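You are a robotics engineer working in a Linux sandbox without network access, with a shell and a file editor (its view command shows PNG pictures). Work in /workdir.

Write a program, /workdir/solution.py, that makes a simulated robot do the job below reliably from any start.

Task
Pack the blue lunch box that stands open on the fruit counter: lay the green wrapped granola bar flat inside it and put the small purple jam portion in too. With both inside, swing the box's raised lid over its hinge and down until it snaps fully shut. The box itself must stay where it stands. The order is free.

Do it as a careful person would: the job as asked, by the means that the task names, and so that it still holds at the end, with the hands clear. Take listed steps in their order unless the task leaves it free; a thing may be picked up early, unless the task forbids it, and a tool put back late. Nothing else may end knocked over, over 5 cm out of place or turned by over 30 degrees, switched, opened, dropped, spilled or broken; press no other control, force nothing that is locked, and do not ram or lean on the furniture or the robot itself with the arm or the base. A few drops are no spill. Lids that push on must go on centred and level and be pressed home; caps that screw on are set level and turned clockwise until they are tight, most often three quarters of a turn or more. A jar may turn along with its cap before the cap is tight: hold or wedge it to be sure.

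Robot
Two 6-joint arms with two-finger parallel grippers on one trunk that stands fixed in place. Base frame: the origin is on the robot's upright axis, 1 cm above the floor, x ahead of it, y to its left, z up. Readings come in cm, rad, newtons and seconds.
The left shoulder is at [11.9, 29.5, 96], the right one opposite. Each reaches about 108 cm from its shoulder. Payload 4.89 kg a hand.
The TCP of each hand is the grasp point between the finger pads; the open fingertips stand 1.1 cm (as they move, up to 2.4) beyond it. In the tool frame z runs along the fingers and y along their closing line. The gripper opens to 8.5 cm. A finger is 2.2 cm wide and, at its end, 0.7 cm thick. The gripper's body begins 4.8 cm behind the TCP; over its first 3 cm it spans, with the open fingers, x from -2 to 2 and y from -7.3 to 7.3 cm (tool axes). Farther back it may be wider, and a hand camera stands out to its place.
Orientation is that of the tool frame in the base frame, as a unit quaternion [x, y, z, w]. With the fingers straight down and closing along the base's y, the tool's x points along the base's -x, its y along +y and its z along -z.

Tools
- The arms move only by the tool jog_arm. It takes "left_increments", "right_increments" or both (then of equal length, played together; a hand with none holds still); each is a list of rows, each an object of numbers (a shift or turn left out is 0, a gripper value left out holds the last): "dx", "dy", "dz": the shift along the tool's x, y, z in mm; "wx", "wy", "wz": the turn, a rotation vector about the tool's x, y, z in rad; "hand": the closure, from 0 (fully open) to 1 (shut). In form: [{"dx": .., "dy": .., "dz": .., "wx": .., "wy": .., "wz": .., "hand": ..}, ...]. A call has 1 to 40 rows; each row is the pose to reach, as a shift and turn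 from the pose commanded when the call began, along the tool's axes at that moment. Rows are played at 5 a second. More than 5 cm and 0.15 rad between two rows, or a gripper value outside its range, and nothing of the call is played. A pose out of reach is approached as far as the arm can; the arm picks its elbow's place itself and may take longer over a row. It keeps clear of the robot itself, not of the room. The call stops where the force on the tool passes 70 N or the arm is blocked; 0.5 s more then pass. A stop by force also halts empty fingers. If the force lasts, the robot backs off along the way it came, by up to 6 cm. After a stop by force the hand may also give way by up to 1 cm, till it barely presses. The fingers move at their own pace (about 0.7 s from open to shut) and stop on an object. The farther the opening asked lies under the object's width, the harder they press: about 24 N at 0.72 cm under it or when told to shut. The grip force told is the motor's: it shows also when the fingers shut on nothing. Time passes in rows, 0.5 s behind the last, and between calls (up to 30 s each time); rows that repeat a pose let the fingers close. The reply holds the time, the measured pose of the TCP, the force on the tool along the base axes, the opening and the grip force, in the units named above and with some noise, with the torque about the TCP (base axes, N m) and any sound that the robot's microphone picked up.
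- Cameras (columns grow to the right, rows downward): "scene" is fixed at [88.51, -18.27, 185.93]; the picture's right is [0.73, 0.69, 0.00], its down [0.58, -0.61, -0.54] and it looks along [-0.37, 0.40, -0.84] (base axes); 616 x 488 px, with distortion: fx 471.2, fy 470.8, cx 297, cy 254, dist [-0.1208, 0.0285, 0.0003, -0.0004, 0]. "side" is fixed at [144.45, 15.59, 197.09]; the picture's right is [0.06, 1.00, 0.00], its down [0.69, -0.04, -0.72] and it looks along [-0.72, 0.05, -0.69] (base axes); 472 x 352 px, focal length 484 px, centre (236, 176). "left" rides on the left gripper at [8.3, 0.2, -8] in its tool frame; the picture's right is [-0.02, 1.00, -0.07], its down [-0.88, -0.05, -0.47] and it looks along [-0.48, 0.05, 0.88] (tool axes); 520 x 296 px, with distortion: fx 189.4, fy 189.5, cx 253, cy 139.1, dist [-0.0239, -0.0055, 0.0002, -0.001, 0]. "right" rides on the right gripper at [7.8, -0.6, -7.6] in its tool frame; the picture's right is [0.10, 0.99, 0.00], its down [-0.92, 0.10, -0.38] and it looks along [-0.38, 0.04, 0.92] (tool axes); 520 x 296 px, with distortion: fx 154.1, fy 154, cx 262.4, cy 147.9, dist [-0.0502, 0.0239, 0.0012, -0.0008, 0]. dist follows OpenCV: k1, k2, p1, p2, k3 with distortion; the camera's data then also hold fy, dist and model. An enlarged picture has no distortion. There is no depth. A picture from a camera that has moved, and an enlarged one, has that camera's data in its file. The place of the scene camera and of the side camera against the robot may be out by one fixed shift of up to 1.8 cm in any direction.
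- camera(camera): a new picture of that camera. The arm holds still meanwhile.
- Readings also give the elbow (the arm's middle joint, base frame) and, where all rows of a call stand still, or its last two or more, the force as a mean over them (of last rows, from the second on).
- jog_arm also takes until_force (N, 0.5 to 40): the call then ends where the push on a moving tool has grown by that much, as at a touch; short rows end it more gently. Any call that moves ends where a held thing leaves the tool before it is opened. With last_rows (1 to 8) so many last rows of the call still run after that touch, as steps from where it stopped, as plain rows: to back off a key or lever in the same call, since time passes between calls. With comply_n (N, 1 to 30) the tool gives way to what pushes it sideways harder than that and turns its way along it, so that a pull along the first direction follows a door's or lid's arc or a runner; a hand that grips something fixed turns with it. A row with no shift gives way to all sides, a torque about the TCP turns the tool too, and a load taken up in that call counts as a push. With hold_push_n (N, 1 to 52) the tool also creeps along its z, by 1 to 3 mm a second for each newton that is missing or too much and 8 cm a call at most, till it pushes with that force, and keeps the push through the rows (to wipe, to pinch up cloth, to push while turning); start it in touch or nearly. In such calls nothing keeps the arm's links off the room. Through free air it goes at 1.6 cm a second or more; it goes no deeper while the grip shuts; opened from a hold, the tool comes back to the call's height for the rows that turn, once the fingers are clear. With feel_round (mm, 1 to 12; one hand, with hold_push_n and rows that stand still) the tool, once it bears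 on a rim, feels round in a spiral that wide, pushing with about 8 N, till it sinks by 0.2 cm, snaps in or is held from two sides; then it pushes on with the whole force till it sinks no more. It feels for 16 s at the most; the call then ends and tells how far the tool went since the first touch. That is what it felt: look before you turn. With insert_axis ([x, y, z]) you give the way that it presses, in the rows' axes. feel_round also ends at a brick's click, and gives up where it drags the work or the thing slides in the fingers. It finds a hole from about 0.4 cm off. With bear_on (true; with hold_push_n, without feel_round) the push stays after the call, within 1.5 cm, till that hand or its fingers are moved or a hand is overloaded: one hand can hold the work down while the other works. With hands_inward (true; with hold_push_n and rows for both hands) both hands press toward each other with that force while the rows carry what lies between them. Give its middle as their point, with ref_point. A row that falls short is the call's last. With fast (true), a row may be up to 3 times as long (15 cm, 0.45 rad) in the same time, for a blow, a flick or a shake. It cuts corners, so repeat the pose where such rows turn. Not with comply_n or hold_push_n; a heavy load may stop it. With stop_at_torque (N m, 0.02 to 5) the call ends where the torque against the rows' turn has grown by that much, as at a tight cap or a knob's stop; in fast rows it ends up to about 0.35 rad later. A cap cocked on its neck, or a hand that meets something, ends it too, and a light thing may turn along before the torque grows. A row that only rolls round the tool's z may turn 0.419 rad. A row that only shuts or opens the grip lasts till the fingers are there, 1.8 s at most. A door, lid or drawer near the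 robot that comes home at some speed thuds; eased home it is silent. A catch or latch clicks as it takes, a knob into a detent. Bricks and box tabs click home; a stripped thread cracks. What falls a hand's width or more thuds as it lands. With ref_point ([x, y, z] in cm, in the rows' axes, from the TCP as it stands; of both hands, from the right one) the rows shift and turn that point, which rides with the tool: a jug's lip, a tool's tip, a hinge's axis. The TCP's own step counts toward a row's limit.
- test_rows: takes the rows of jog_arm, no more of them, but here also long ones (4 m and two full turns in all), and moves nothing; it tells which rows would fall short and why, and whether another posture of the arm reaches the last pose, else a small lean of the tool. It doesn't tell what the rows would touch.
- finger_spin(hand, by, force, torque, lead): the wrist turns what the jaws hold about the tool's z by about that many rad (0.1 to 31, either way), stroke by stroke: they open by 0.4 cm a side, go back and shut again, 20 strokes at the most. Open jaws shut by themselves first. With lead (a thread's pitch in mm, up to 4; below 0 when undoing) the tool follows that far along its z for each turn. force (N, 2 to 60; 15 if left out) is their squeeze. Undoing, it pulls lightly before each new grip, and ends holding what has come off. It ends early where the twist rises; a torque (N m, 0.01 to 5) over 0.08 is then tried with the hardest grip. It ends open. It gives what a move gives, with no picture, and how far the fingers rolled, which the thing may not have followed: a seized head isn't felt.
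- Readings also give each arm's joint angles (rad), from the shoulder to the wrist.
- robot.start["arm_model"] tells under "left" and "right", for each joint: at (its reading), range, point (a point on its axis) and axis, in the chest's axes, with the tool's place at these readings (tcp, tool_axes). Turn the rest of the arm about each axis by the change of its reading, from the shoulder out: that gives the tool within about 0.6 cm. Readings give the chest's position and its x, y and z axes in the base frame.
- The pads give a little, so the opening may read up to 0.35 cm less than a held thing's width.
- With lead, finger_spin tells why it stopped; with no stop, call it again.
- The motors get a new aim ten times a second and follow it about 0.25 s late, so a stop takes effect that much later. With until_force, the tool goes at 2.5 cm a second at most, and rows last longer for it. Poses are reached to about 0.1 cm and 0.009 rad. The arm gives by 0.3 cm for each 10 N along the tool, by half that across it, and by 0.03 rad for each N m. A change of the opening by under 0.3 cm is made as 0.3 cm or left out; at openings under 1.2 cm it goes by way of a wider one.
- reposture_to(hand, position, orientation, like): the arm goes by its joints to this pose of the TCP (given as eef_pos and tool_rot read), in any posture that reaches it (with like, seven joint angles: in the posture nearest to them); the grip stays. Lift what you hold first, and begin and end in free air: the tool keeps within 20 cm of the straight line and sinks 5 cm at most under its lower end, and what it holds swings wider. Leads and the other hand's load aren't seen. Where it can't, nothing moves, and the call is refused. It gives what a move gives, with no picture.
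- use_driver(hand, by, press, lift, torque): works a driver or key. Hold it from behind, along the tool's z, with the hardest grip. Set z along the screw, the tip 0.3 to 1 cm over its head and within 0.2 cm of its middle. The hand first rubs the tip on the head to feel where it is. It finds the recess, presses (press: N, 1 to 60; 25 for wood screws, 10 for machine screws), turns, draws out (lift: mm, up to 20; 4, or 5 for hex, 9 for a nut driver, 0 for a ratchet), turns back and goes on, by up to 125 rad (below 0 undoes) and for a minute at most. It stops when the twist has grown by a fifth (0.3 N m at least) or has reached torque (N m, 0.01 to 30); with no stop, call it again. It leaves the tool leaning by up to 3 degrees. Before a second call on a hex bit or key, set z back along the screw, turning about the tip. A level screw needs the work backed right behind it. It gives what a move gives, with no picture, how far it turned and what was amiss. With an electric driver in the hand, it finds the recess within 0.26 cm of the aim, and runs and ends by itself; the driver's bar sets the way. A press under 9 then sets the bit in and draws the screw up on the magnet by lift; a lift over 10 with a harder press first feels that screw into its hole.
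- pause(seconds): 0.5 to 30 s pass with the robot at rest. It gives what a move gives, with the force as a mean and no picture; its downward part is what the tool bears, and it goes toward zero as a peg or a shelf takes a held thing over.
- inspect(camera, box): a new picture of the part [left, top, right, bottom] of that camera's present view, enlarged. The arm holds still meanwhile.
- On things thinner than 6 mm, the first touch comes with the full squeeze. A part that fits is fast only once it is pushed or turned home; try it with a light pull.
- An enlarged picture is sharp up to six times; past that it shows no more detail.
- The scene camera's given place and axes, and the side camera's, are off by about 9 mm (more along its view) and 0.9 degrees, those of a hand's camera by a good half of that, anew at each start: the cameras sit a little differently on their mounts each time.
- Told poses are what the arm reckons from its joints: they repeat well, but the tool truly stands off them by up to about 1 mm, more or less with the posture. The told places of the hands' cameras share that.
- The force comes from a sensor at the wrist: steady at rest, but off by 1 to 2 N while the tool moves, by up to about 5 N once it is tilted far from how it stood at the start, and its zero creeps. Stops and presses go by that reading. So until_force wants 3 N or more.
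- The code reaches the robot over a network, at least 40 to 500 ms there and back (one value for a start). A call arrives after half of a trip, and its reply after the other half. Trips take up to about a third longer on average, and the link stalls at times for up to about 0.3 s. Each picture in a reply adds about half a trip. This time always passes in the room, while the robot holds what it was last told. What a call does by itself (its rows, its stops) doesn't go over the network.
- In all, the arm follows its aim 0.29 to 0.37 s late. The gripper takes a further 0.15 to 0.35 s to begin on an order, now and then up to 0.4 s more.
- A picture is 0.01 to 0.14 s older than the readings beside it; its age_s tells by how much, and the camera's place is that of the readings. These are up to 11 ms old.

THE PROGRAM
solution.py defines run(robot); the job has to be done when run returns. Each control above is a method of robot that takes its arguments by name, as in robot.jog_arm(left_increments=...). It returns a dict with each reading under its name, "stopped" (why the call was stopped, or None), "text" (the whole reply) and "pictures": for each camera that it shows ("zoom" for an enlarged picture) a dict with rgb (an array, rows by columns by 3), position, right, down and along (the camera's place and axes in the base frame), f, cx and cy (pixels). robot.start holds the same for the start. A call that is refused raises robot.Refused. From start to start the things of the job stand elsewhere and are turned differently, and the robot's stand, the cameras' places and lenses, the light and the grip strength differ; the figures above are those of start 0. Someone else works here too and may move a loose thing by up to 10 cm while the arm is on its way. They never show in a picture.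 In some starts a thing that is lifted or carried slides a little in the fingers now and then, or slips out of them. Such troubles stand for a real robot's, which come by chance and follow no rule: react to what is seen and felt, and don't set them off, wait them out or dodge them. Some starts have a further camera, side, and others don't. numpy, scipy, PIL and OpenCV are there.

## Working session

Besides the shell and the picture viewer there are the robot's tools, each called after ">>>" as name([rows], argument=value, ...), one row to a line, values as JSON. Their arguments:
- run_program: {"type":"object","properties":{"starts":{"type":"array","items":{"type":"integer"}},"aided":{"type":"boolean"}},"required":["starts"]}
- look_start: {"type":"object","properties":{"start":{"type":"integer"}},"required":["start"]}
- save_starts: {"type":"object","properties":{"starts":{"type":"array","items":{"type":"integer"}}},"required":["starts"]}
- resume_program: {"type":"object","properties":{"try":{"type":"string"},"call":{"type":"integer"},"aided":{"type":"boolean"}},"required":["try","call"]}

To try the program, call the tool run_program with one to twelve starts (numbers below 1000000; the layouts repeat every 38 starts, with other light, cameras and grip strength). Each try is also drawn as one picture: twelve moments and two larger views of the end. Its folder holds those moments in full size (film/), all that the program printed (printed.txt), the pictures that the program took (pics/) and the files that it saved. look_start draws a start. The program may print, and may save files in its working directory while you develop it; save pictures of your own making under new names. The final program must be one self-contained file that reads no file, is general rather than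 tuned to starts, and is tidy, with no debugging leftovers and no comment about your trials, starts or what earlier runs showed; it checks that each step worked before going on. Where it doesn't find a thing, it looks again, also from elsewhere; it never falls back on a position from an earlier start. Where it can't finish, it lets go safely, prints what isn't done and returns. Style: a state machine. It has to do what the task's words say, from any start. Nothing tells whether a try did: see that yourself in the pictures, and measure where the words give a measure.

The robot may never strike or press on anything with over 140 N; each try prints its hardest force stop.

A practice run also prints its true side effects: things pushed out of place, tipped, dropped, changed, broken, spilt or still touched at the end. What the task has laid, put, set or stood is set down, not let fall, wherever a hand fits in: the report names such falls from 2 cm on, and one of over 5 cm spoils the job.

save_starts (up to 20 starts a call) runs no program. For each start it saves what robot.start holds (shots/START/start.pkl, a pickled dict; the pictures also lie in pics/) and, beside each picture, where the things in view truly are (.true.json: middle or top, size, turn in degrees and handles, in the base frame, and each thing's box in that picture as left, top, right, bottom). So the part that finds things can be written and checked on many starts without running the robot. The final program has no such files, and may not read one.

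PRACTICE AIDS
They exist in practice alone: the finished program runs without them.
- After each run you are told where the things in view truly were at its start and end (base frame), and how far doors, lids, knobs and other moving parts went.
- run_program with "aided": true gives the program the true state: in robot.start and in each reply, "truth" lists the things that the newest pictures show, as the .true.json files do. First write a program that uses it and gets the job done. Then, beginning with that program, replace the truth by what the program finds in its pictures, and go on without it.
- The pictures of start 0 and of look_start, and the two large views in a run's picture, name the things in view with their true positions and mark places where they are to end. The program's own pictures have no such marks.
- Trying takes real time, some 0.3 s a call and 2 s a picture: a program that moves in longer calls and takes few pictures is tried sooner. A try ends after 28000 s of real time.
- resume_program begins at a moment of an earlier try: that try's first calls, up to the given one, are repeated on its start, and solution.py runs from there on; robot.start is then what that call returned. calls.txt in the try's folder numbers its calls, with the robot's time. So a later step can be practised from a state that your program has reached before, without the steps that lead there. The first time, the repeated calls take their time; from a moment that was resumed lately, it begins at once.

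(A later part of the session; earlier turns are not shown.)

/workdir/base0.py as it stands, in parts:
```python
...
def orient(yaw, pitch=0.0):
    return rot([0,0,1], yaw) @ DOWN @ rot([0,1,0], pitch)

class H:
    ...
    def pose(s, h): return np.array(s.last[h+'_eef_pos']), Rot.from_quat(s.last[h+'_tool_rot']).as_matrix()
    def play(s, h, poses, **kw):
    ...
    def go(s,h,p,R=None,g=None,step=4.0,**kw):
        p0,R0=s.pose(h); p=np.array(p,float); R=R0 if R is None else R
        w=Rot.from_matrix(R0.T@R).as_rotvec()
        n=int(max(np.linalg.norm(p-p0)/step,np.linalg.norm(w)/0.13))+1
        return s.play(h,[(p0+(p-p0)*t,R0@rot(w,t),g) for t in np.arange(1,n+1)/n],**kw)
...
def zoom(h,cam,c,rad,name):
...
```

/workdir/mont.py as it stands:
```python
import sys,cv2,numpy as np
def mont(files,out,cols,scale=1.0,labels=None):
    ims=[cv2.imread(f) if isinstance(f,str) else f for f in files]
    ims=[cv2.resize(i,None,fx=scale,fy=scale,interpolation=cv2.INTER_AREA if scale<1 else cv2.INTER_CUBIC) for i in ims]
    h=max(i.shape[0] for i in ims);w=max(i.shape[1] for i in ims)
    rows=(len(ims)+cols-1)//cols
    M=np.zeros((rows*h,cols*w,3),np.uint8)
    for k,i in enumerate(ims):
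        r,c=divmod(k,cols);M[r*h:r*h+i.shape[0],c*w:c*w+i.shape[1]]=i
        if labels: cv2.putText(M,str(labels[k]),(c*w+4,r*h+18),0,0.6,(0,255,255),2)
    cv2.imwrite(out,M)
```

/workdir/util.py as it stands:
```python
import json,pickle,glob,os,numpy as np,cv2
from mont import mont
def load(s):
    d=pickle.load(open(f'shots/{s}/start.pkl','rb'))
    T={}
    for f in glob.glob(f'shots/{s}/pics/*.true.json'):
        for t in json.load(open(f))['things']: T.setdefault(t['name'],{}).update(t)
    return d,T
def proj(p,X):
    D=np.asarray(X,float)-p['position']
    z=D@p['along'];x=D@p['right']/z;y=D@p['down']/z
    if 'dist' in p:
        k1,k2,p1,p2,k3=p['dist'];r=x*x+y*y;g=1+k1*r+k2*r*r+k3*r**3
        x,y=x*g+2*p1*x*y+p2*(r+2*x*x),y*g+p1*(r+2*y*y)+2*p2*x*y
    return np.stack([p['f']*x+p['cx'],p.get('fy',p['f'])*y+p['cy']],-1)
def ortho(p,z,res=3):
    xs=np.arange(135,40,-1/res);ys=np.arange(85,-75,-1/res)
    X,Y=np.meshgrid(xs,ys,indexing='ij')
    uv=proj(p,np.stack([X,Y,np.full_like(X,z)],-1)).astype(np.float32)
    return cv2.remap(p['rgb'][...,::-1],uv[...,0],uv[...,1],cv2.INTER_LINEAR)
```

>>> run_program(starts=[0], aided=true)

```text
start 0: the program ran to its end; ended at 34 s after 40 calls; force stops 0; side effects: none; picture: runs/003_start0/film.png
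truly, at the start (base frame, cm): granola bar middle [73.3, -6.9, 93.3], turned -51.0 degrees; lunch box top [65.3, 45.0, 92.9], turned 17.0 degrees; jam portion middle [70.3, 25.6, 93.4], turned -27.0 degrees; lunch box lid middle [62.0, 55.6, 103.5], turned to 105.0 degrees (shut 0.0, open 105.0)
truly, at the end (base frame, cm): granola bar middle [73.3, -6.9, 93.3], turned -51.0 degrees; lunch box top [65.3, 45.0, 92.9], turned 17.0 degrees; jam portion middle [65.1, 25.7, 93.4], turned -32.0 degrees; lunch box lid middle [62.0, 55.6, 103.5], turned to 105.0 degrees (shut 0.0, open 105.0); lunch box middle [65.3, 45.0, 94.7], turned 17.0 degrees; cutlery drawer middle [81.2, -19.9, 75.1], slid to 0.0 (shut 0.0, open 36.0); spoon lever middle [100.5, -16.1, 108.1], slid to -0.0 (shut 0.0, open 1.8); paper plate middle [103.7, 3.3, 98.1], turned 28.0 degrees; paper plate middle [103.7, 3.3, 97.3], turned 58.0 degrees; paper plate middle [103.7, 3.4, 98.8], turned 58.0 degrees; paper plate middle [103.7, 3.4, 99.5], turned -2.0 degrees; paper plate middle [103.8, 3.3, 100.2], turned 58.0 degrees; paper plate middle [103.8, 3.3, 96.6], turned 28.0 degrees; paper plate middle [103.8, 3.4, 100.9], turned 88.0 degrees; paper plate middle [103.7, 3.3, 101.6], turned 148.0 degrees; paper plate middle [103.8, 3.3, 95.9], turned -32.0 degrees
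truly, parts that move: lunch box lid turns from 0 (shut) to 105 (open) degrees: 105 at the start, 105 to 105 on the way, 105 at the end; bowl drawer slides from 0 (shut) to 360 (open) mm: 0 at the start, 0 to 0 on the way, 0 at the end; fruit drawer slides from 0 (shut) to 360 (open) mm: 0 at the start, 0 to 0 on the way, 0 at the end; cutlery drawer slides from 0 (shut) to 360 (open) mm: 0 at the start, 0 to 0 on the way, 0 at the end; spoon lever slides from 0 (shut) to 18 (open) mm: -0 at the start, -0 to -0 on the way, -0 at the end
 a turn about the tool's z of: [3.142, -2.793]
chest position: [0.01, 0.01, 96.01]
chest axes: [[1.0, 0.0, 0.0], [0.0, 1.0, 0.0], [0.0, 0.0, 1.0]]
dict_keys(['stopped', 'text', 'clock', 'left_eef_pos', 'left_tool_rot', 'left_contact_force', 'left_ft_torque', 'left_grip_width', 'left_grasp_force', 'left_joint angles', 'left_elbow', 'right_eef_pos', 'right_tool_rot', 'right_contact_force', 'right_ft_torque', 'right_grip_width', 'right_grasp_force', 'right_joint angles', 'right_elbow', "right joints allow a turn about the tool's z of", 'chest position', 'chest axes', 'truth', 'pictures']) dict_keys([])
1.16 times; it has an f, cx and cy of its own
{'position': array([ 47.77,  39.85, 122.94]), 'right': array([-0.2763,  0.9585,  0.0701]), 'down': array([0.8547, 0.2116, 0.4741]), 'along': array([ 0.4396,  0.1909, -0.8777]), 'f': 220.2, 'cx': 248.0, 'cy': 104.9, 'age_s': 0.031, 'rgb': (295, 520, 3)}
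clock: 16.1
left_eef_pos: [68.77, 33.56, 107.91]
left_tool_rot: [0.804, -0.594, 0.001, -0.001]
left_contact_force: [0.2, -0.1, 0.0]
left_mean force: [0.01, -0.13, -0.01]
left_ft_torque: [0.04, 0.02, -0.01]
left_grip_width: 4.25
left_grasp_force: 0.0
left_joint angles: [-0.08, 0.309, 0.0, 1.375, 1.684, 1.571, 1.789]
left_elbow: [18.9, 42.3, 136.49]
right_eef_pos: [40.02, -35.02, 125.02]
right_tool_rot: [0.002, 1.0, 0.001, 0.0]
right_contact_force: [-0.5, 0.7, 0.2]
right_mean force: [-0.29, 0.72, 0.14]
right_ft_torque: [-0.1, -0.07, 0.0]
right_grip_width: 8.51
right_grasp_force: 0.1
right_joint angles: [-0.195, -0.356, 0.0, 1.58, 1.223, 1.569, -0.192]
right_elbow: [-8.42, -38.39, 135.79]
chest position: [0.01, 0.01, 96.01]
chest axes: [[1.0, 0.0, 0.0], [0.0, 1.0, 0.0], [0.0, 0.0, 1.0]]
clock: 19.4
left_eef_pos: [68.77, 33.56, 107.91]
left_tool_rot: [0.804, -0.594, 0.001, -0.001]
left_contact_force: [-0.4, -0.4, 0.0]
left_mean force: [-0.02, -0.09, -0.02]
left_ft_torque: [0.07, -0.06, -0.01]
left_grip_width: 0.0
left_grasp_force: 18.6
left_joint angles: [-0.08, 0.309, 0.0, 1.375, 1.684, 1.571, 1.789]
left_elbow: [18.9, 42.3, 136.49]
right_eef_pos: [40.02, -35.02, 125.02]
right_tool_rot: [0.002, 1.0, 0.001, 0.0]
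right_contact_force: [-0.3, 0.7, 0.2]
right_mean force: [-0.29, 0.73, 0.14]
right_ft_torque: [-0.1, -0.05, 0.01]
right_grip_width: 8.51
right_grasp_force: 0.2
right_joint angles: [-0.195, -0.356, 0.0, 1.58, 1.223, 1.569, -0.192]
right_elbow: [-8.42, -38.39, 135.79]
chest position: [0.01, 0.01, 96.01]
chest axes: [[1.0, 0.0, 0.0], [0.0, 1.0, 0.0], [0.0, 0.0, 1.0]]
```

```bash
cd /workdir && ls runs runs/003_start0 runs/003_start0/pics | head -120; head -c 3000 runs/003_start0/printed.txt; cat runs/003_start0/calls.txt | cut -c1-150 | head -20; python3 -c "
from util import *
names='a_scene a_side a_l1 a_l2 a_l3 a_l4'.split()
ims=[pickle.load(open(glob.glob(f'runs/003_start0/**/{n}.pkl',recursive=True)[0],'rb'))['pictures']['zoom']['rgb'][...,::-1] for n in names]
print([i.shape for i in ims])
mont(ims,'v/a.png',3,1.2,names)
names='a_g1 a_g2 a_g3 a_g4 a_g5 a_jam a_bar'.split()
ims=[pickle.load(open(glob.glob(f'runs/003_start0/**/{n}.pkl',recursive=True)[0],'rb'))['pictures']['zoom']['rgb'][...,::-1] for n in names]
print([i.shape for i in ims])
mont(ims,'v/b.png',4,1,names)
"
```

```text
runs:
003_start0

runs/003_start0:
a_bar.pkl
a_g1.pkl
a_g2.pkl
a_g3.pkl
a_g4.pkl
a_g5.pkl
a_jam.pkl
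a_l1.pkl
a_l2.pkl
a_l3.pkl
a_l4.pkl
a_scene.pkl
a_side.pkl
calls.txt
film
film.png
pics
printed.txt
solution.py

runs/003_start0/pics:
000_left.json
000_left.png
000_right.json
000_right.png
000_scene.json
000_scene.png
000_side.json
000_side.png
001_scene.json
001_scene.png
002_zoom.json
002_zoom.png
003_side.json
003_side.png
004_zoom.json
004_zoom.png
008_left.json
008_left.png
009_zoom.json
009_zoom.png
011_left.json
011_left.png
012_zoom.json
012_zoom.png
016_left.json
016_left.png
017_zoom.json
017_zoom.png
018_side.json
018_side.png
019_zoom.json
019_zoom.png
020_scene.json
020_scene.png
021_zoom.json
021_zoom.png
024_scene.json
024_scene.png
025_zoom.json
025_zoom.png
028_scene.json
028_scene.png
029_zoom.json
029_zoom.png
030_side.json
030_side.png
031_zoom.json
031_zoom.png
033_left.json
033_left.png
034_zoom.json
034_zoom.png
038_right.json
038_right.png
039_zoom.json
039_zoom.png
043_left.json
043_left.png
044_zoom.json
044_zoom.png
[{'name': 'granola bar', 'centre': [73.3, -6.9, 93.3], 'size': [11.6, 3.7, 1.6], 'yaw': -51.0, 'tilt': 0, 'foot_top_z': [92.5, 94.1]}, {'name': 'lunch box', 'top': [65.3, 45.0, 92.9], 'size': [18.2, 11.0], 'yaw': 17.0}, {'name': 'jam portion', 'centre': [70.3, 25.6, 93.4], 'size': [4.4, 4.4, 1.7], 'yaw': -27.0, 'tilt': 0, 'foot_top_z': [92.5, 94.2]}, {'name': 'lunch box lid', 'centre': [62.0, 55.6, 103.5], 'handles': [[61.9, 55.8, 110.6]], 'moves': 'turns', 'axis': [-0.95, -0.3, 0.0], 'pivot': [63.2, 51.7, 97.0], 'now': 105.0, 'shut_open': [0.0, 105.0]}]
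3.10 times; it has an f, cx and cy of its own
{'position': array([ 88.51, -18.27, 185.93]), 'right': array([0.7273, 0.6863, 0.    ]), 'down': array([ 0.5757, -0.6101, -0.5443]), 'along': array([-0.3736,  0.3959, -0.8389]), 'f': 1458.6, 'cx': -88.7, 'cy': 351.2, 'age_s': 0.079, 'rgb': (488, 616, 3)}
clock: 3.0
left_eef_pos: [28.59, 37.88, 129.49]
left_tool_rot: [-0.001, 1.0, 0.0, 0.0]
left_contact_force: [0.0, -0.2, 0.1]
left_ft_torque: [0.04, -0.01, 0.01]
left_grip_width: 8.51
left_grasp_force: 0.1
left_joint angles: [-0.443, -0.588, 0.0, 1.552, 0.965, 1.571, -0.442]
left_elbow: [-15.0, 31.31, 131.39]
right_eef_pos: [39.99, -35.06, 125.01]
right_tool_rot: [0.002, 1.0, 0.003, 0.001]
right_contact_force: [-0.6, 0.6, -0.3]
right_ft_torque: [-0.09, -0.09, -0.02]
right_grip_width: 8.51
right_grasp_force: 0.0
right_joint angles: [-0.199, -0.358, 0.0, 1.581, 1.222, 1.566, -0.195]
right_elbow: [-8.49, -38.39, 135.8]
right joints allow a turn about the tool's z of: [3.142, -2.793]
chest position: [0.01, 0.01, 96.01]
chest axes: [[1.0, 0.0, 0.0], [0.0, 1.0, 0.0], [0.0, 0.0, 1.0]]
dict_keys(['stopped', 'text', 'clock', 'left_eef_pos', 'left_tool_rot', 'left_contact_force', 'left_ft_torque', 'left_grip_width', 'left_grasp_force', 'left_joint angles', 'left_elbow', 'right_eef_pos', 'right_tool_rot', 'right_contact_force', 'right_ft_torque', 'right_grip_width', 'right_grasp_force', 'right_joint angles', 'right_elbow', "right joints allow a turn about the tool's z of", 'chest position', 'chest axes', 'truth', 'pictures']) dict_keys([])
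1.16 times; it has an f, cx and cy of its own
{'position': array([ 47.77,  39.85, 122.94]), 'right': array([-0.2763,  0.9585,  0.0701]), 'down': array([0.8547, 0.2116, 0.4741]), 'along': array([ 0.4396,  0.1909, -0.8777]), 'f': 220.2, 'cx': 248.0, 'cy': 104.9, 'age_s': 0.031, 'rgb': (295, 520, 3)}
clock: 16.1
left_eef_pos: [68.77, 33.56, 107.91]
left_tool_rot: [0.804, -0.594, 0.001, -0.001]
left_contact_force: [0.2, -0.1, 0.0]
left_mean force: [0.01, -0.13, -0.01]
left_ft_torque: [0.04, 0.02, -0.01]
left_grip_width: 4.25
left_grasp_force: 0.0
left_joint angles: [-0.08, 0.309, 0.0, 1.375, 1.684, 1.571, 1.789]
left_elbow: [18.9, 42.3, 136.49]
right_eef_pos: [40.02, -35.02, 125.02]
right_tool_rot: [0.002, 1.0, 0.001, 0.0]
right_contact_force: [-0.5, 0.7, 0.2]
right_mean force: [-0.29, 0.72, 0.14]
right_ft_torque: [-0.1, -0.07, 0.0]
right_grip_width: 8.51
right_grasp_force: 0.1
right1 0.1 s camera
2 0.2 s inspect
3 0.3 s camera
4 0.5 s inspect
5 3.0 s jog_arm
6 5.2 s jog_arm
7 5.3 s camera
8 5.4 s inspect
9 7.1 s jog_arm
10 7.2 s camera
11 7.3 s inspect
12 10.6 s jog_arm
13 11.8 s jog_arm
14 11.9 s camera
15 12.0 s inspect
16 12.1 s camera
17 12.2 s inspect
18 12.3 s camera
19 12.5 s inspect
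20 14.5 s jog_arm
[(488, 616, 3), (352, 472, 3), (295, 520, 3), (295, 520, 3), (295, 520, 3), (295, 520, 3)]
[(352, 472, 3), (488, 616, 3), (488, 616, 3), (488, 616, 3), (352, 472, 3), (295, 520, 3), (295, 520, 3)]
```

View /workdir/v/a.png

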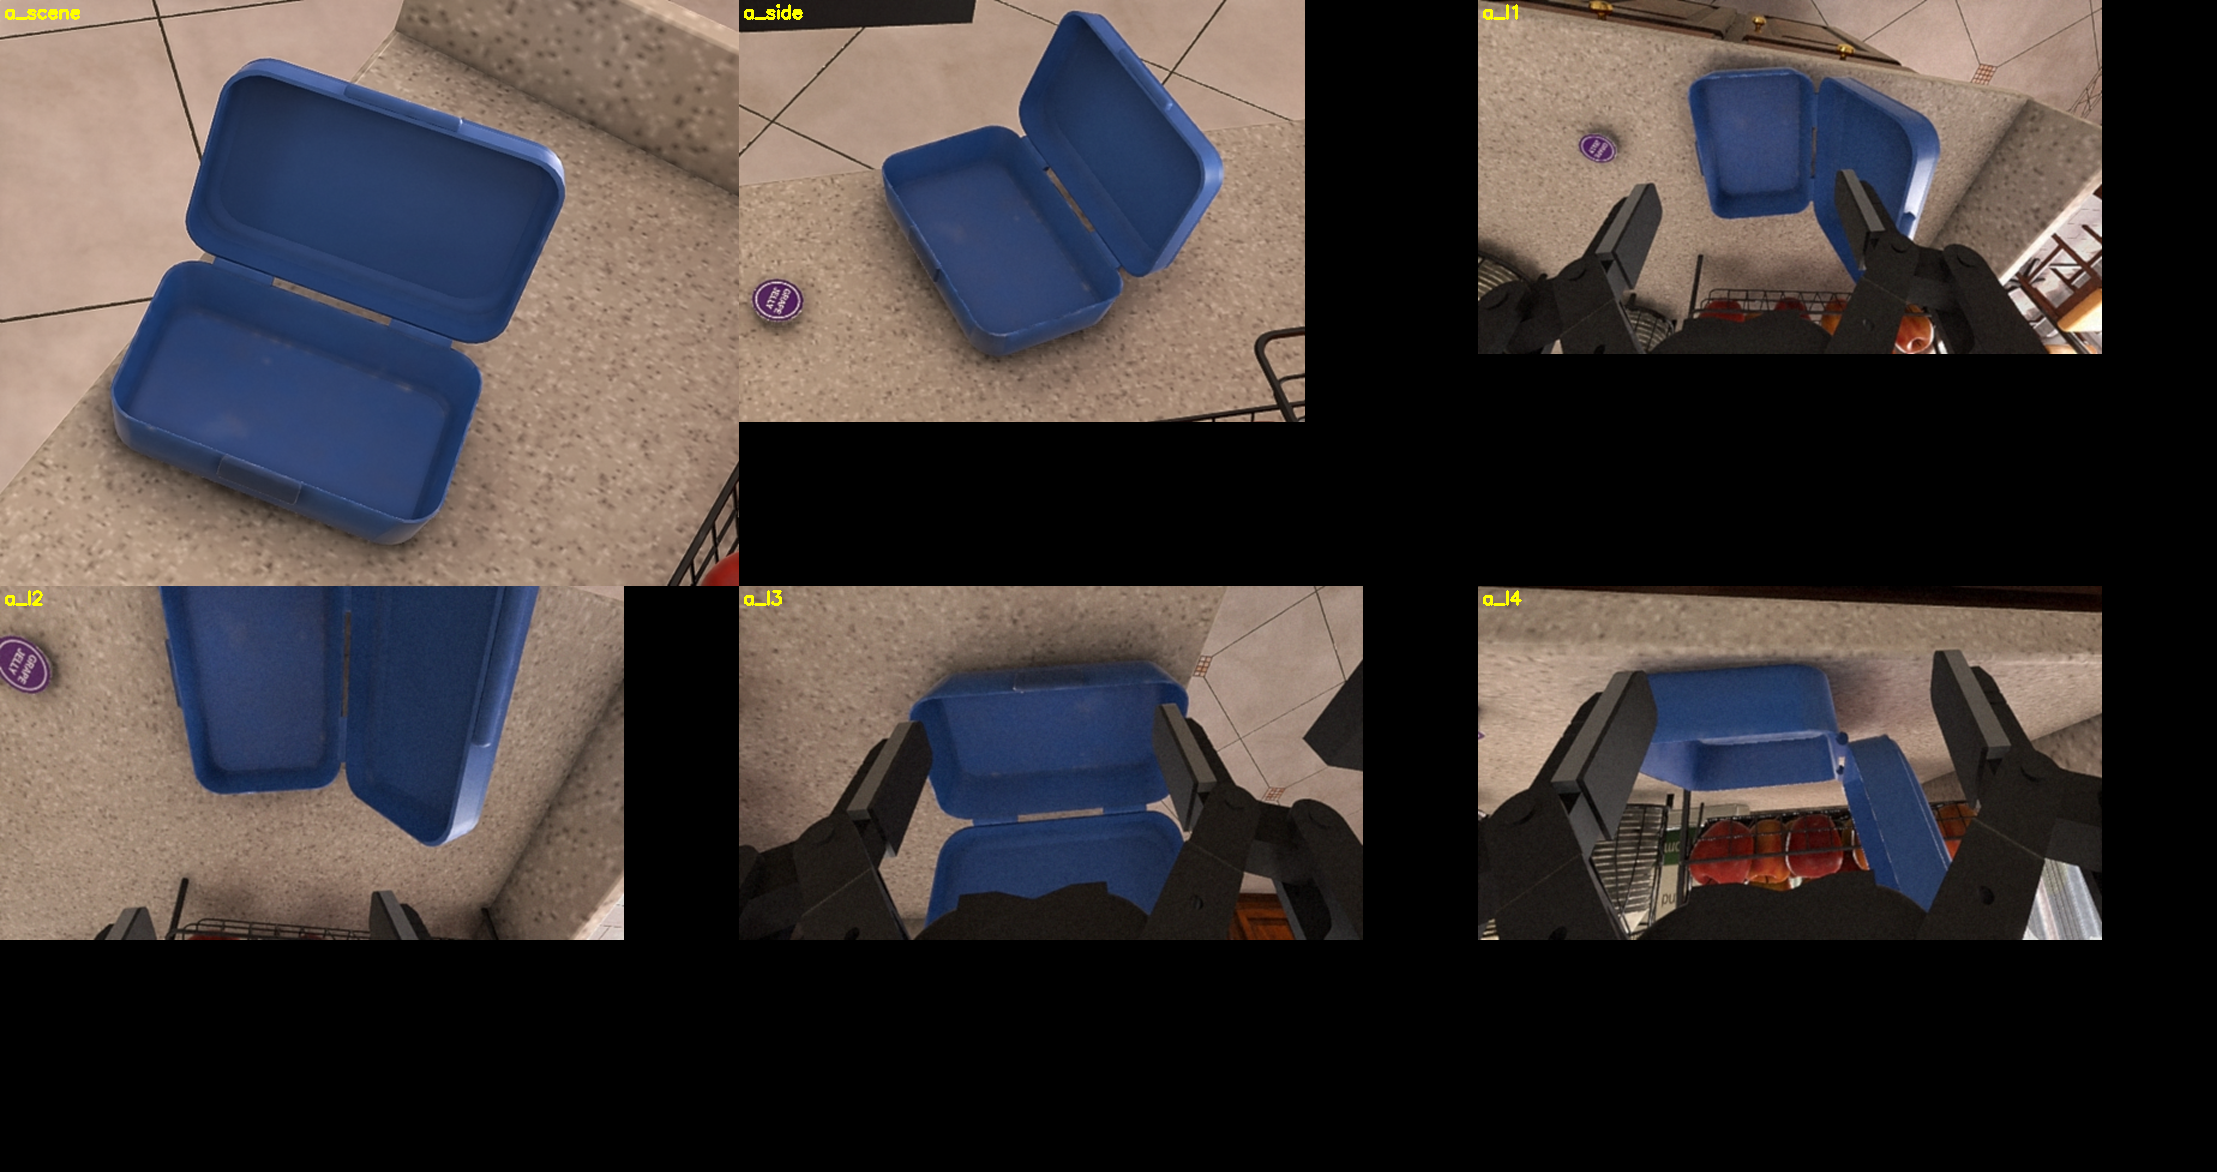

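View /workdir/v/b.png

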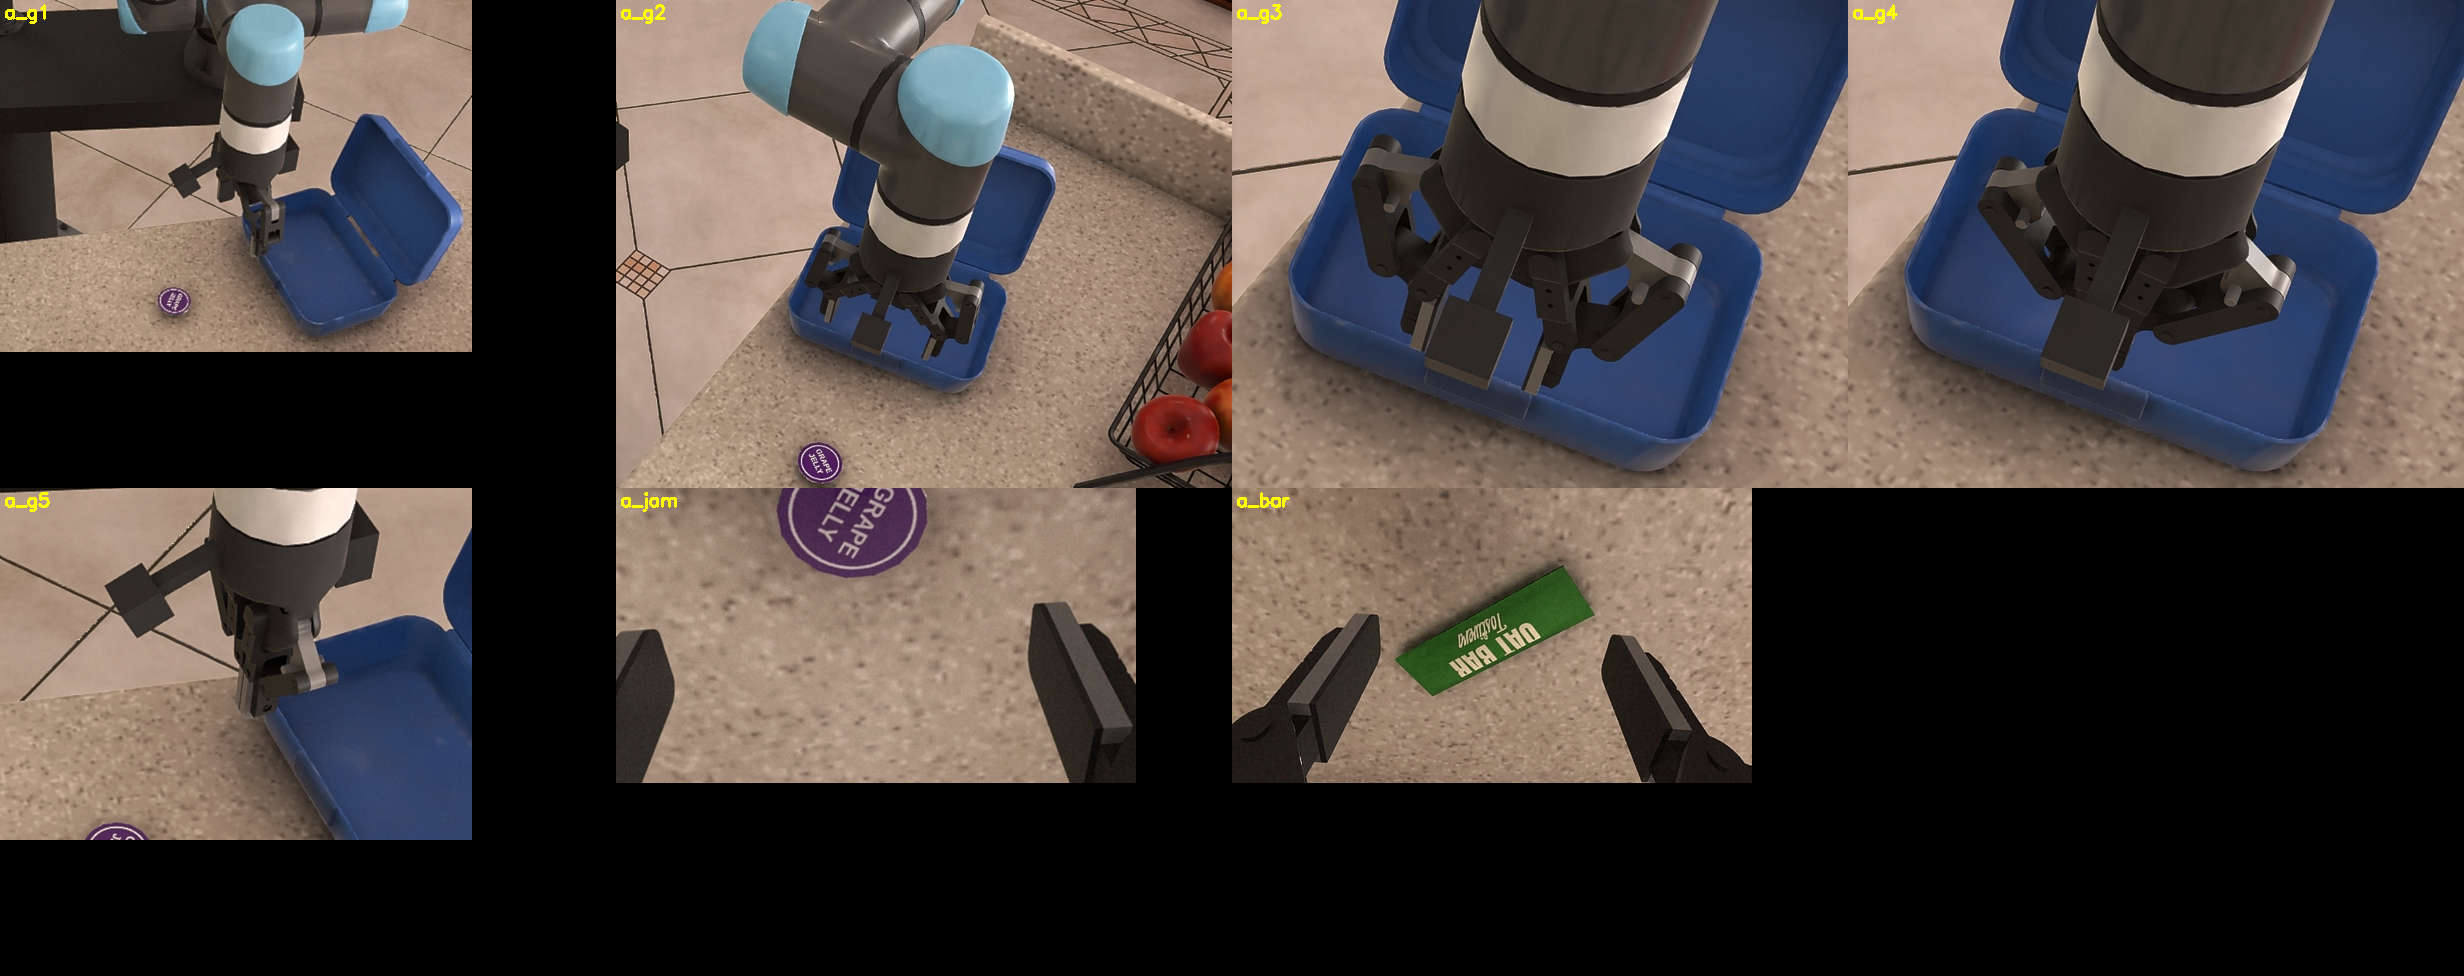

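```bash
cd /workdir && cat base0.py > solution.py; cat >> solution.py <<'E'
def run(robot):
    h=H(robot)
    def truth(cam='side'):
        T={}
        for t in robot.camera(camera=cam)['truth']: T.setdefault(t['name'],{}).update(t)
        return T
    def st(tag,a='left'):
        r=h.last; print(tag,r['clock'],r[a+'_eef_pos'],r[a+'_contact_force'],r[a+'_grip_width'],r[a+'_grasp_force'],r['stopped'],[l for l in r['text'].split('\n') if not l.startswith(('left','right','chest','clock'))])
    T=truth()
    c=np.array(T['lunch box']['top']); yaw=np.radians(T['lunch box']['yaw'])
    u=np.array([np.cos(yaw),np.sin(yaw),0]); v=np.array([-u[1],u[0],0]); Z=np.array([0,0,1.])
    h.go('right',[40,-35,125])
    h.go('left',[66,12,110],orient(0))
    for g in (0,0.25,0.5,1.0):
        h.go('left',[66,12,97],g=g); h.last=robot.pause(seconds=1)
        h.go('left',[66,12,92],step=0.15,until_force=4); st('touch %s'%g)
        h.last=robot.pause(seconds=0.5); st(' after')
    h.go('left',[66,12,102],g=0)
    T=truth(); j=np.array(T['jam portion']['centre']); print(j)
    h.go('left',j+[0,0,8],orient(0))
    T=truth(); j=np.array(T['jam portion']['centre']); print(j)
    z0=T['jam portion']['foot_top_z'][0]
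    p=np.array([j[0],j[1],z0+2.6])
    h.go('left',p,g=0.25,step=1.5); st('down')
    for w in (5.0,4.6,4.3,4.0,3.6):
        h.play('left',[(p,orient(0),1-w/8.5)]*4); st('w %s'%w)
    zoom(h,'side',j,6,'b_1'); zoom(h,'left',j,6,'b_2')
    h.go('left',p+Z*8); st('lift'); print(truth()['jam portion'])
    zoom(h,'scene',j+Z*8,6,'b_3'); zoom(h,'left',j+Z*8,6,'b_4')
    q=c+v*2.5+u*4; R=orient(yaw+np.pi/2)
    h.go('left',q+Z*10,R,step=2); st('over')
    h.go('left',q+Z*3.5,R,step=2); st('near')
    h.go('left',q+Z*1.5,R,step=0.15,until_force=3); st('set')
    p,_=h.pose('left'); h.play('left',[(p,R,1-5.6/8.5)]*5); st('open')
    h.go('left',q+Z*24,R,step=2); print(truth()['jam portion'])
    piv=np.array(T['lunch box lid']['pivot'])
    def tcp(th,r=11.3,n=2.3):
        a=np.radians(th); return piv+r*(-np.cos(a)*v+np.sin(a)*Z)+n*(np.sin(a)*v+np.cos(a)*Z)+v*1.1+Z*2.4
    h.go('left',tcp(105)+v*3+Z*9,R,g=1)
    h.go('left',tcp(105)+v*3,R,step=2); st('behind')
    for th in (105,95,85,75,60,45,30,15,8):
        h.go('left',tcp(th),R,step=0.6); st('th %d'%th)
        T=truth(); print('   ',T.get('lunch box lid'),T.get('lunch box'))
    zoom(h,'scene',c+Z*4,14,'b_5')
    p=tcp(8)
    for F in (4,8,15):
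        h.go('left',p-Z*4,R,step=0.1,until_force=F); st('press %d'%F)
        h.last=robot.pause(seconds=0.5); st(' after')
        T=truth(); print('   ',T.get('lunch box lid'),T.get('lunch box'))
    h.go('left',p+Z*10,R)
    T=truth(); print('   ',T.get('lunch box lid'),T.get('lunch box'))
    h.go('left',c-v*14+Z*14,R); zoom(h,'left',c+Z*4,14,'b_6')
    h.go('left',c-u*16+Z*14,orient(yaw)); zoom(h,'left',c+Z*4,14,'b_7')
    h.go('left',[40,35,125],orient(0))
    zoom(h,'scene',c+Z*4,14,'b_8'); zoom(h,'side',c+Z*4,14,'b_9')
    T=truth(); b=np.array(T['granola bar']['centre']); R=orient(np.radians(T['granola bar']['yaw']))
    h.go('right',b+Z*10,R)
    p=np.array([b[0],b[1],z0+2.6])
    h.go('right',p,g=0.25,step=1.5); st('down','right')
    for w in (4.3,3.9,3.6,3.3,2.9):
        h.play('right',[(p,R,1-w/8.5)]*4); st('w %s'%w,'right')
    h.go('right',p+Z*8); st('lift','right'); zoom(h,'right',b+Z*8,10,'b_10')
    h.go('right',p,step=1); h.play('right',[(p,R,0)]*5); h.go('right',p+Z*15)
E
```

```text
(no output)
```

>>> run_program(starts=[0], aided=true)

```text
start 0: the program ran to its end; ended at 128 s after 103 calls; force stops 0; side effects: none; picture: runs/004_start0/film.png
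truly, at the start (base frame, cm): granola bar middle [73.3, -6.9, 93.3], turned -51.0 degrees; lunch box top [65.3, 45.0, 92.9], turned 17.0 degrees; jam portion middle [70.3, 25.6, 93.4], turned -27.0 degrees; lunch box lid middle [62.0, 55.6, 103.5], turned to 105.0 degrees (shut 0.0, open 105.0)
truly, at the end (base frame, cm): granola bar middle [80.4, -10.2, 93.3], turned -49.0 degrees; lunch box lid middle [65.4, 44.7, 99.2], turned to -0.0 degrees (shut 0.0, open 105.0); paper plate middle [103.7, 3.3, 109.4], turned 178.0 degrees; paper plate middle [103.7, 3.3, 110.1], turned 118.0 degrees; paper plate middle [103.8, 3.3, 108.7], turned 148.0 degrees; paper plate middle [103.8, 3.4, 110.9], turned -152.0 degrees; paper plate middle [103.8, 3.3, 108.0], turned -92.0 degrees; paper plate middle [103.8, 3.3, 107.3], turned 178.0 degrees; paper plate middle [103.7, 3.4, 106.6], turned 178.0 degrees; paper plate middle [103.7, 3.3, 105.9], turned 58.0 degrees; paper plate middle [103.7, 3.3, 105.2], turned 58.0 degrees; paper plate middle [103.7, 3.4, 104.4], turned 148.0 degrees; paper plate middle [103.7, 3.4, 103.7], turned -152.0 degrees; paper plate middle [103.7, 3.3, 103.0], turned -2.0 degrees; paper plate middle [103.7, 3.4, 102.3], turned 28.0 degrees; paper plate middle [103.7, 3.3, 101.6], turned 148.0 degrees
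truly, parts that move: lunch box lid turns from 0 (shut) to 105 (open) degrees: 105 at the start, -0 to 105 on the way, -0 at the end; bowl drawer slides from 0 (shut) to 360 (open) mm: 0 at the start, 0 to 0 on the way, 0 at the end; fruit drawer slides from 0 (shut) to 360 (open) mm: 0 at the start, 0 to 0 on the way, 0 at the end; cutlery drawer slides from 0 (shut) to 360 (open) mm: 0 at the start, 0 to 0 on the way, 0 at the end
s on the row's line, as far along as the tool got ["stopped in row 7 (left hand): the force on the tool changed by as much as was asked; the commanded pose now lies on the row's line, as far along as the tool got"]
 after 93.2 [66.07, 42.34, 102.75] [0.1, -0.1, 2.7] 0.0 13.9 None []
    {'name': 'lunch box lid', 'centre': [65.3, 44.8, 99.5], 'handles': [[67.4, 38.2, 98.2]], 'moves': 'turns', 'axis': [-0.95, -0.3, 0.0], 'pivot': [63.2, 51.7, 97.0], 'now': 2.4, 'shut_open': [0.0, 105.0]} {'name': 'lunch box', 'top': [65.3, 45.0, 92.9], 'size': [20.9, 13.7, 4.3], 'yaw': 17.0, 'centre': [65.3, 45.0, 94.7], 'tilt': 0, 'foot_top_z': [92.5, 96.8]}
STOP stopped in row 13 (left hand): the force on the tool changed by as much as was asked; the commanded pose now lies on the row's line, as far along as the tool got
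press 15 96.7 [66.05, 42.24, 102.3] [0.6, -1.6, 2.0] 0.0 13.8 stopped in row 13 (left hand): the force on the tool changed by as much as was asked; the commanded pose now lies on the row's line, as far along as the tool got ['heard: click', "stopped in row 13 (left hand): the force on the tool changed by as much as was asked; the commanded pose now lies on the row's line, as far along as the tool got"]
 after 97.7 [66.03, 42.32, 102.3] [0.8, -1.4, 2.5] 0.0 14.4 None []
    {'name': 'lunch box lid', 'centre': [65.4, 44.7, 99.2], 'handles': [[67.4, 38.2, 97.6]], 'moves': 'turns', 'axis': [-0.95, -0.3, 0.0], 'pivot': [63.2, 51.7, 97.0], 'now': -0.0, 'shut_open': [0.0, 105.0]} {'name': 'lunch box', 'top': [65.3, 45.0, 92.9], 'size': [20.9, 13.7, 4.3], 'yaw': 17.0, 'centre': [65.3, 45.0, 94.7], 'tilt': 0, 'foot_top_z': [92.5, 96.8]}
    {'name': 'lunch box lid', 'centre': [65.4, 44.7, 99.2], 'handles': [[67.4, 38.2, 97.6]], 'moves': 'turns', 'axis': [-0.95, -0.3, 0.0], 'pivot': [63.2, 51.7, 97.0], 'now': -0.0, 'shut_open': [0.0, 105.0]} {'name': 'lunch box', 'top': [65.3, 45.0, 92.9], 'size': [20.9, 13.7, 4.3], 'yaw': 17.0, 'centre': [65.3, 45.0, 94.7], 'tilt': 0, 'foot_top_z': [92.5, 96.8]}
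down 112.9 [73.26, -6.9, 95.06] [-0.7, 0.5, 0.0] 6.45 0.0 None []
w 4.3 115.2 [73.35, -6.84, 95.09] [-0.8, 0.3, 0.0] 4.31 0.1 None []
w 3.9 116.6 [73.26, -6.92, 95.07] [-0.4, 0.7, -0.2] 3.92 0.1 None []
w 3.6 118.1 [73.35, -6.87, 95.07] [-0.8, 0.3, -0.2] 3.61 0.0 None []
w 3.3 119.5 [73.29, -6.94, 95.08] [-0.6, 0.2, 0.4] 3.32 0.0 None []
w 2.9 121.0 [73.29, -6.92, 95.18] [-0.4, 0.0, -0.2] 2.93 0.0 None []
lift 122.0 [73.23, -6.84, 103.01] [-0.4, 0.0, -0.6] 2.93 0.0 None []
```

```bash
cd /workdir && sed -e "s/stopped in row \([0-9]*\) (left hand): the force on the tool changed by as much as was asked; the commanded pose now lies on the row's line, as far along as the tool got/F\1/g" runs/004_start0/printed.txt | sed -e "s/'moves.*'pivot'/piv/; s/'shut_open.*'top'//" | cut -c1-230; cat >> util.py <<'E'
def zm(run,names,out,cols=3,scale=1):
    ims=[pickle.load(open(f'runs/{run}/{n}.pkl','rb'))['pictures']['zoom']['rgb'][...,::-1] for n in names]
    mont(ims,out,cols,scale,names)
E
python3 -c "
from util import *
zm('004_start0',['b_%d'%i for i in range(1,10)],'v/a.png',3,0.9)"
```

```text
STOP F26
touch 0 14.7 [65.99, 11.98, 93.57] [-0.4, -0.9, 1.0] 8.51 0.0 F26 ["F26"]
 after 15.7 [65.99, 11.98, 93.57] [-0.6, -1.0, 0.5] 8.51 0.0 None []
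STOP F21
touch 0.25 23.6 [65.98, 12.0, 94.27] [-0.3, -0.1, 0.8] 6.45 0.1 F21 ["F21"]
 after 24.6 [65.98, 12.0, 94.27] [-0.6, -0.1, 0.2] 6.45 0.0 None []
STOP F19
touch 0.5 31.9 [66.02, 12.06, 94.71] [-0.7, -0.3, 0.8] 4.25 0.0 F19 ["F19"]
 after 33.0 [66.02, 12.06, 94.71] [-0.4, -0.4, 0.1] 4.25 0.1 None []
STOP F17
touch 1.0 40.2 [66.02, 11.97, 94.88] [0.6, 0.1, 0.5] 0.0 18.7 F17 ["F17"]
 after 41.3 [66.02, 11.97, 94.88] [-0.2, 0.3, 0.1] 0.0 18.7 None []
[70.3 25.6 93.4]
[70.3 25.6 93.4]
down 46.3 [70.27, 25.56, 95.05] [-0.8, -0.3, -0.1] 6.45 0.1 None []
w 5.0 47.8 [70.36, 25.61, 95.15] [-0.9, -0.1, -0.3] 5.04 0.1 None []
w 4.6 49.2 [70.25, 25.63, 95.07] [0.1, 0.2, 0.1] 4.64 0.0 None []
w 4.3 50.6 [70.32, 25.57, 95.09] [-0.1, -0.1, 0.1] 4.31 0.0 None []
w 4.0 52.1 [70.32, 25.58, 95.09] [-0.1, 0.0, -0.5] 4.07 0.9 None []
w 3.6 53.5 [70.24, 25.65, 95.13] [-0.3, 0.2, 0.2] 4.0 10.2 None []
lift 55.1 [70.36, 25.63, 103.04] [-0.1, 0.0, -0.4] 4.0 10.0 None []
{'name': 'jam portion', 'centre': [70.3, 25.6, 101.4], 'size': [4.4, 4.4, 1.7], 'yaw': -26.0, 'tilt': 0, 'foot_top_z': [100.5, 102.2]}
over 59.3 [68.45, 48.57, 103.06] [0.1, -0.7, -0.7] 4.0 10.0 None []
near 60.8 [68.41, 48.57, 96.38] [-0.8, -0.3, -0.2] 4.0 10.1 None []
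STOP F8
set 63.0 [68.4, 48.57, 95.5] [-0.4, -0.7, -0.2] 4.0 9.5 F8 ["F8"]
open 64.6 [68.4, 48.57, 95.5] [-0.4, -0.5, -0.2] 5.61 0.0 None []
{'name': 'jam portion', 'centre': [68.4, 48.5, 93.8], 'size': [4.4, 4.4, 1.7], 'yaw': 82.0, 'tilt': 0, 'foot_top_z': [92.9, 94.6]}
behind 70.7 [60.59, 60.56, 109.7] [-0.1, -0.2, -0.1] 0.0 19.3 None []
th 105 72.4 [61.32, 57.69, 109.75] [-0.3, -0.2, 0.0] 0.0 19.4 None []
    {'name': 'lunch box lid', 'centre': [62.2, 54.9, 103.9], 'handles': [[62.3, 54.4, 110.9]], piv: [63.2, 51.7, 97.0], 'now': 99.1, : [65.3, 45.0, 92.9], 'size': [20.9, 13.7, 4.3], 'yaw': 17.0, 'centre': [65.3, 45.0, 94.7], 'tilt
th 95 73.9 [61.92, 55.9, 110.54] [-0.4, 0.1, -0.8] 0.0 19.7 None []
    {'name': 'lunch box lid', 'centre': [62.5, 54.0, 104.3], 'handles': [[62.9, 52.5, 111.2]], piv: [63.2, 51.7, 97.0], 'now': 91.0, : [65.3, 45.0, 92.9], 'size': [20.9, 13.7, 4.3], 'yaw': 17.0, 'centre': [65.3, 45.0, 94.7], 'tilt
th 85 75.5 [62.52, 54.03, 110.81] [-0.3, -0.4, -0.5] 0.0 19.4 None []
    {'name': 'lunch box lid', 'centre': [62.9, 52.7, 104.6], 'handles': [[63.7, 50.2, 111.1]], piv: [63.2, 51.7, 97.0], 'now': 81.1, : [65.3, 45.0, 92.9], 'size': [20.9, 13.7, 4.3], 'yaw': 17.0, 'centre': [65.3, 45.0, 94.7], 'tilt
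th 75 77.1 [63.14, 52.04, 110.87] [-0.2, -0.1, -0.6] 0.0 19.4 None []
    {'name': 'lunch box lid', 'centre': [63.3, 51.4, 104.6], 'handles': [[64.4, 47.8, 110.6]], piv: [63.2, 51.7, 97.0], 'now': 70.7, : [65.3, 45.0, 92.9], 'size': [20.9, 13.7, 4.3], 'yaw': 17.0, 'centre': [65.3, 45.0, 94.7], 'tilt
th 60 78.9 [63.93, 49.27, 110.37] [-0.5, 0.2, 0.0] 0.0 19.6 None []
    {'name': 'lunch box lid', 'centre': [65.3, 44.8, 99.5], 'handles': [[67.4, 38.2, 98.2]], piv: [63.2, 51.7, 97.0], 'now': 2.6, : [65.3, 45.0, 92.9], 'size': [20.9, 13.7, 4.3], 'yaw': 17.0, 'centre': [65.3, 45.0, 94.7], 'tilt': 
th 45 80.8 [64.65, 46.68, 109.02] [-0.3, -0.1, -0.4] 0.0 19.2 None []
    {'name': 'lunch box lid', 'centre': [65.3, 44.8, 99.5], 'handles': [[67.4, 38.2, 98.2]], piv: [63.2, 51.7, 97.0], 'now': 2.6, : [65.3, 45.0, 92.9], 'size': [20.9, 13.7, 4.3], 'yaw': 17.0, 'centre': [65.3, 45.0, 94.7], 'tilt': 
th 30 82.8 [65.46, 44.51, 107.07] [0.0, 0.1, 0.2] 0.0 19.2 None []
    {'name': 'lunch box lid', 'centre': [65.3, 44.8, 99.5], 'handles': [[67.4, 38.2, 98.2]], piv: [63.2, 51.7, 97.0], 'now': 2.6, : [65.3, 45.0, 92.9], 'size': [20.9, 13.7, 4.3], 'yaw': 17.0, 'centre': [65.3, 45.0, 94.7], 'tilt': 
th 15 84.8 [65.89, 42.87, 104.54] [-0.2, -0.2, -0.1] 0.0 19.2 None []
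    {'name': 'lunch box lid', 'centre': [65.3, 44.8, 99.5], 'handles': [[67.4, 38.2, 98.2]], piv: [63.2, 51.7, 97.0], 'now': 2.6, : [65.3, 45.0, 92.9], 'size': [20.9, 13.7, 4.3], 'yaw': 17.0, 'centre': [65.3, 45.0, 94.7], 'tilt': 
th 8 86.2 [66.05, 42.33, 103.25] [-0.8, -0.3, 0.1] 0.0 19.2 None []
    {'name': 'lunch box lid', 'centre': [65.3, 44.8, 99.5], 'handles': [[67.4, 38.2, 98.2]], piv: [63.2, 51.7, 97.0], 'now': 2.6, : [65.3, 45.0, 92.9], 'size': [20.9, 13.7, 4.3], 'yaw': 17.0, 'centre': [65.3, 45.0, 94.7], 'tilt': 
STOP F9
press 4 88.9 [66.07, 42.35, 102.76] [-0.5, -0.3, 1.7] 0.0 14.4 F9 ["F9"]
 after 90.0 [66.07, 42.35, 102.77] [-0.2, 0.1, 1.2] 0.0 13.6 None []
    {'name': 'lunch box lid', 'centre': [65.3, 44.8, 99.5], 'handles': [[67.4, 38.2, 98.2]], piv: [63.2, 51.7, 97.0], 'now': 2.5, : [65.3, 45.0, 92.9], 'size': [20.9, 13.7, 4.3], 'yaw': 17.0, 'centre': [65.3, 45.0, 94.7], 'tilt': 
STOP F7
press 8 92.2 [66.07, 42.34, 102.75] [0.4, -0.4, 2.4] 0.0 14.2 F7 ["F7"]
 after 93.2 [66.07, 42.34, 102.75] [0.1, -0.1, 2.7] 0.0 13.9 None []
    {'name': 'lunch box lid', 'centre': [65.3, 44.8, 99.5], 'handles': [[67.4, 38.2, 98.2]], piv: [63.2, 51.7, 97.0], 'now': 2.4, : [65.3, 45.0, 92.9], 'size': [20.9, 13.7, 4.3], 'yaw': 17.0, 'centre': [65.3, 45.0, 94.7], 'tilt': 
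STOP F13
press 15 96.7 [66.05, 42.24, 102.3] [0.6, -1.6, 2.0] 0.0 13.8 F13 ['heard: click', "F13"]
 after 97.7 [66.03, 42.32, 102.3] [0.8, -1.4, 2.5] 0.0 14.4 None []
    {'name': 'lunch box lid', 'centre': [65.4, 44.7, 99.2], 'handles': [[67.4, 38.2, 97.6]], piv: [63.2, 51.7, 97.0], 'now': -0.0, : [65.3, 45.0, 92.9], 'size': [20.9, 13.7, 4.3], 'yaw': 17.0, 'centre': [65.3, 45.0, 94.7], 'tilt':
    {'name': 'lunch box lid', 'centre': [65.4, 44.7, 99.2], 'handles': [[67.4, 38.2, 97.6]], piv: [63.2, 51.7, 97.0], 'now': -0.0, : [65.3, 45.0, 92.9], 'size': [20.9, 13.7, 4.3], 'yaw': 17.0, 'centre': [65.3, 45.0, 94.7], 'tilt':
down 112.9 [73.26, -6.9, 95.06] [-0.7, 0.5, 0.0] 6.45 0.0 None []
w 4.3 115.2 [73.35, -6.84, 95.09] [-0.8, 0.3, 0.0] 4.31 0.1 None []
w 3.9 116.6 [73.26, -6.92, 95.07] [-0.4, 0.7, -0.2] 3.92 0.1 None []
w 3.6 118.1 [73.35, -6.87, 95.07] [-0.8, 0.3, -0.2] 3.61 0.0 None []
w 3.3 119.5 [73.29, -6.94, 95.08] [-0.6, 0.2, 0.4] 3.32 0.0 None []
w 2.9 121.0 [73.29, -6.92, 95.18] [-0.4, 0.0, -0.2] 2.93 0.0 None []
lift 122.0 [73.23, -6.84, 103.01] [-0.4, 0.0, -0.6] 2.93 0.0 None []
```

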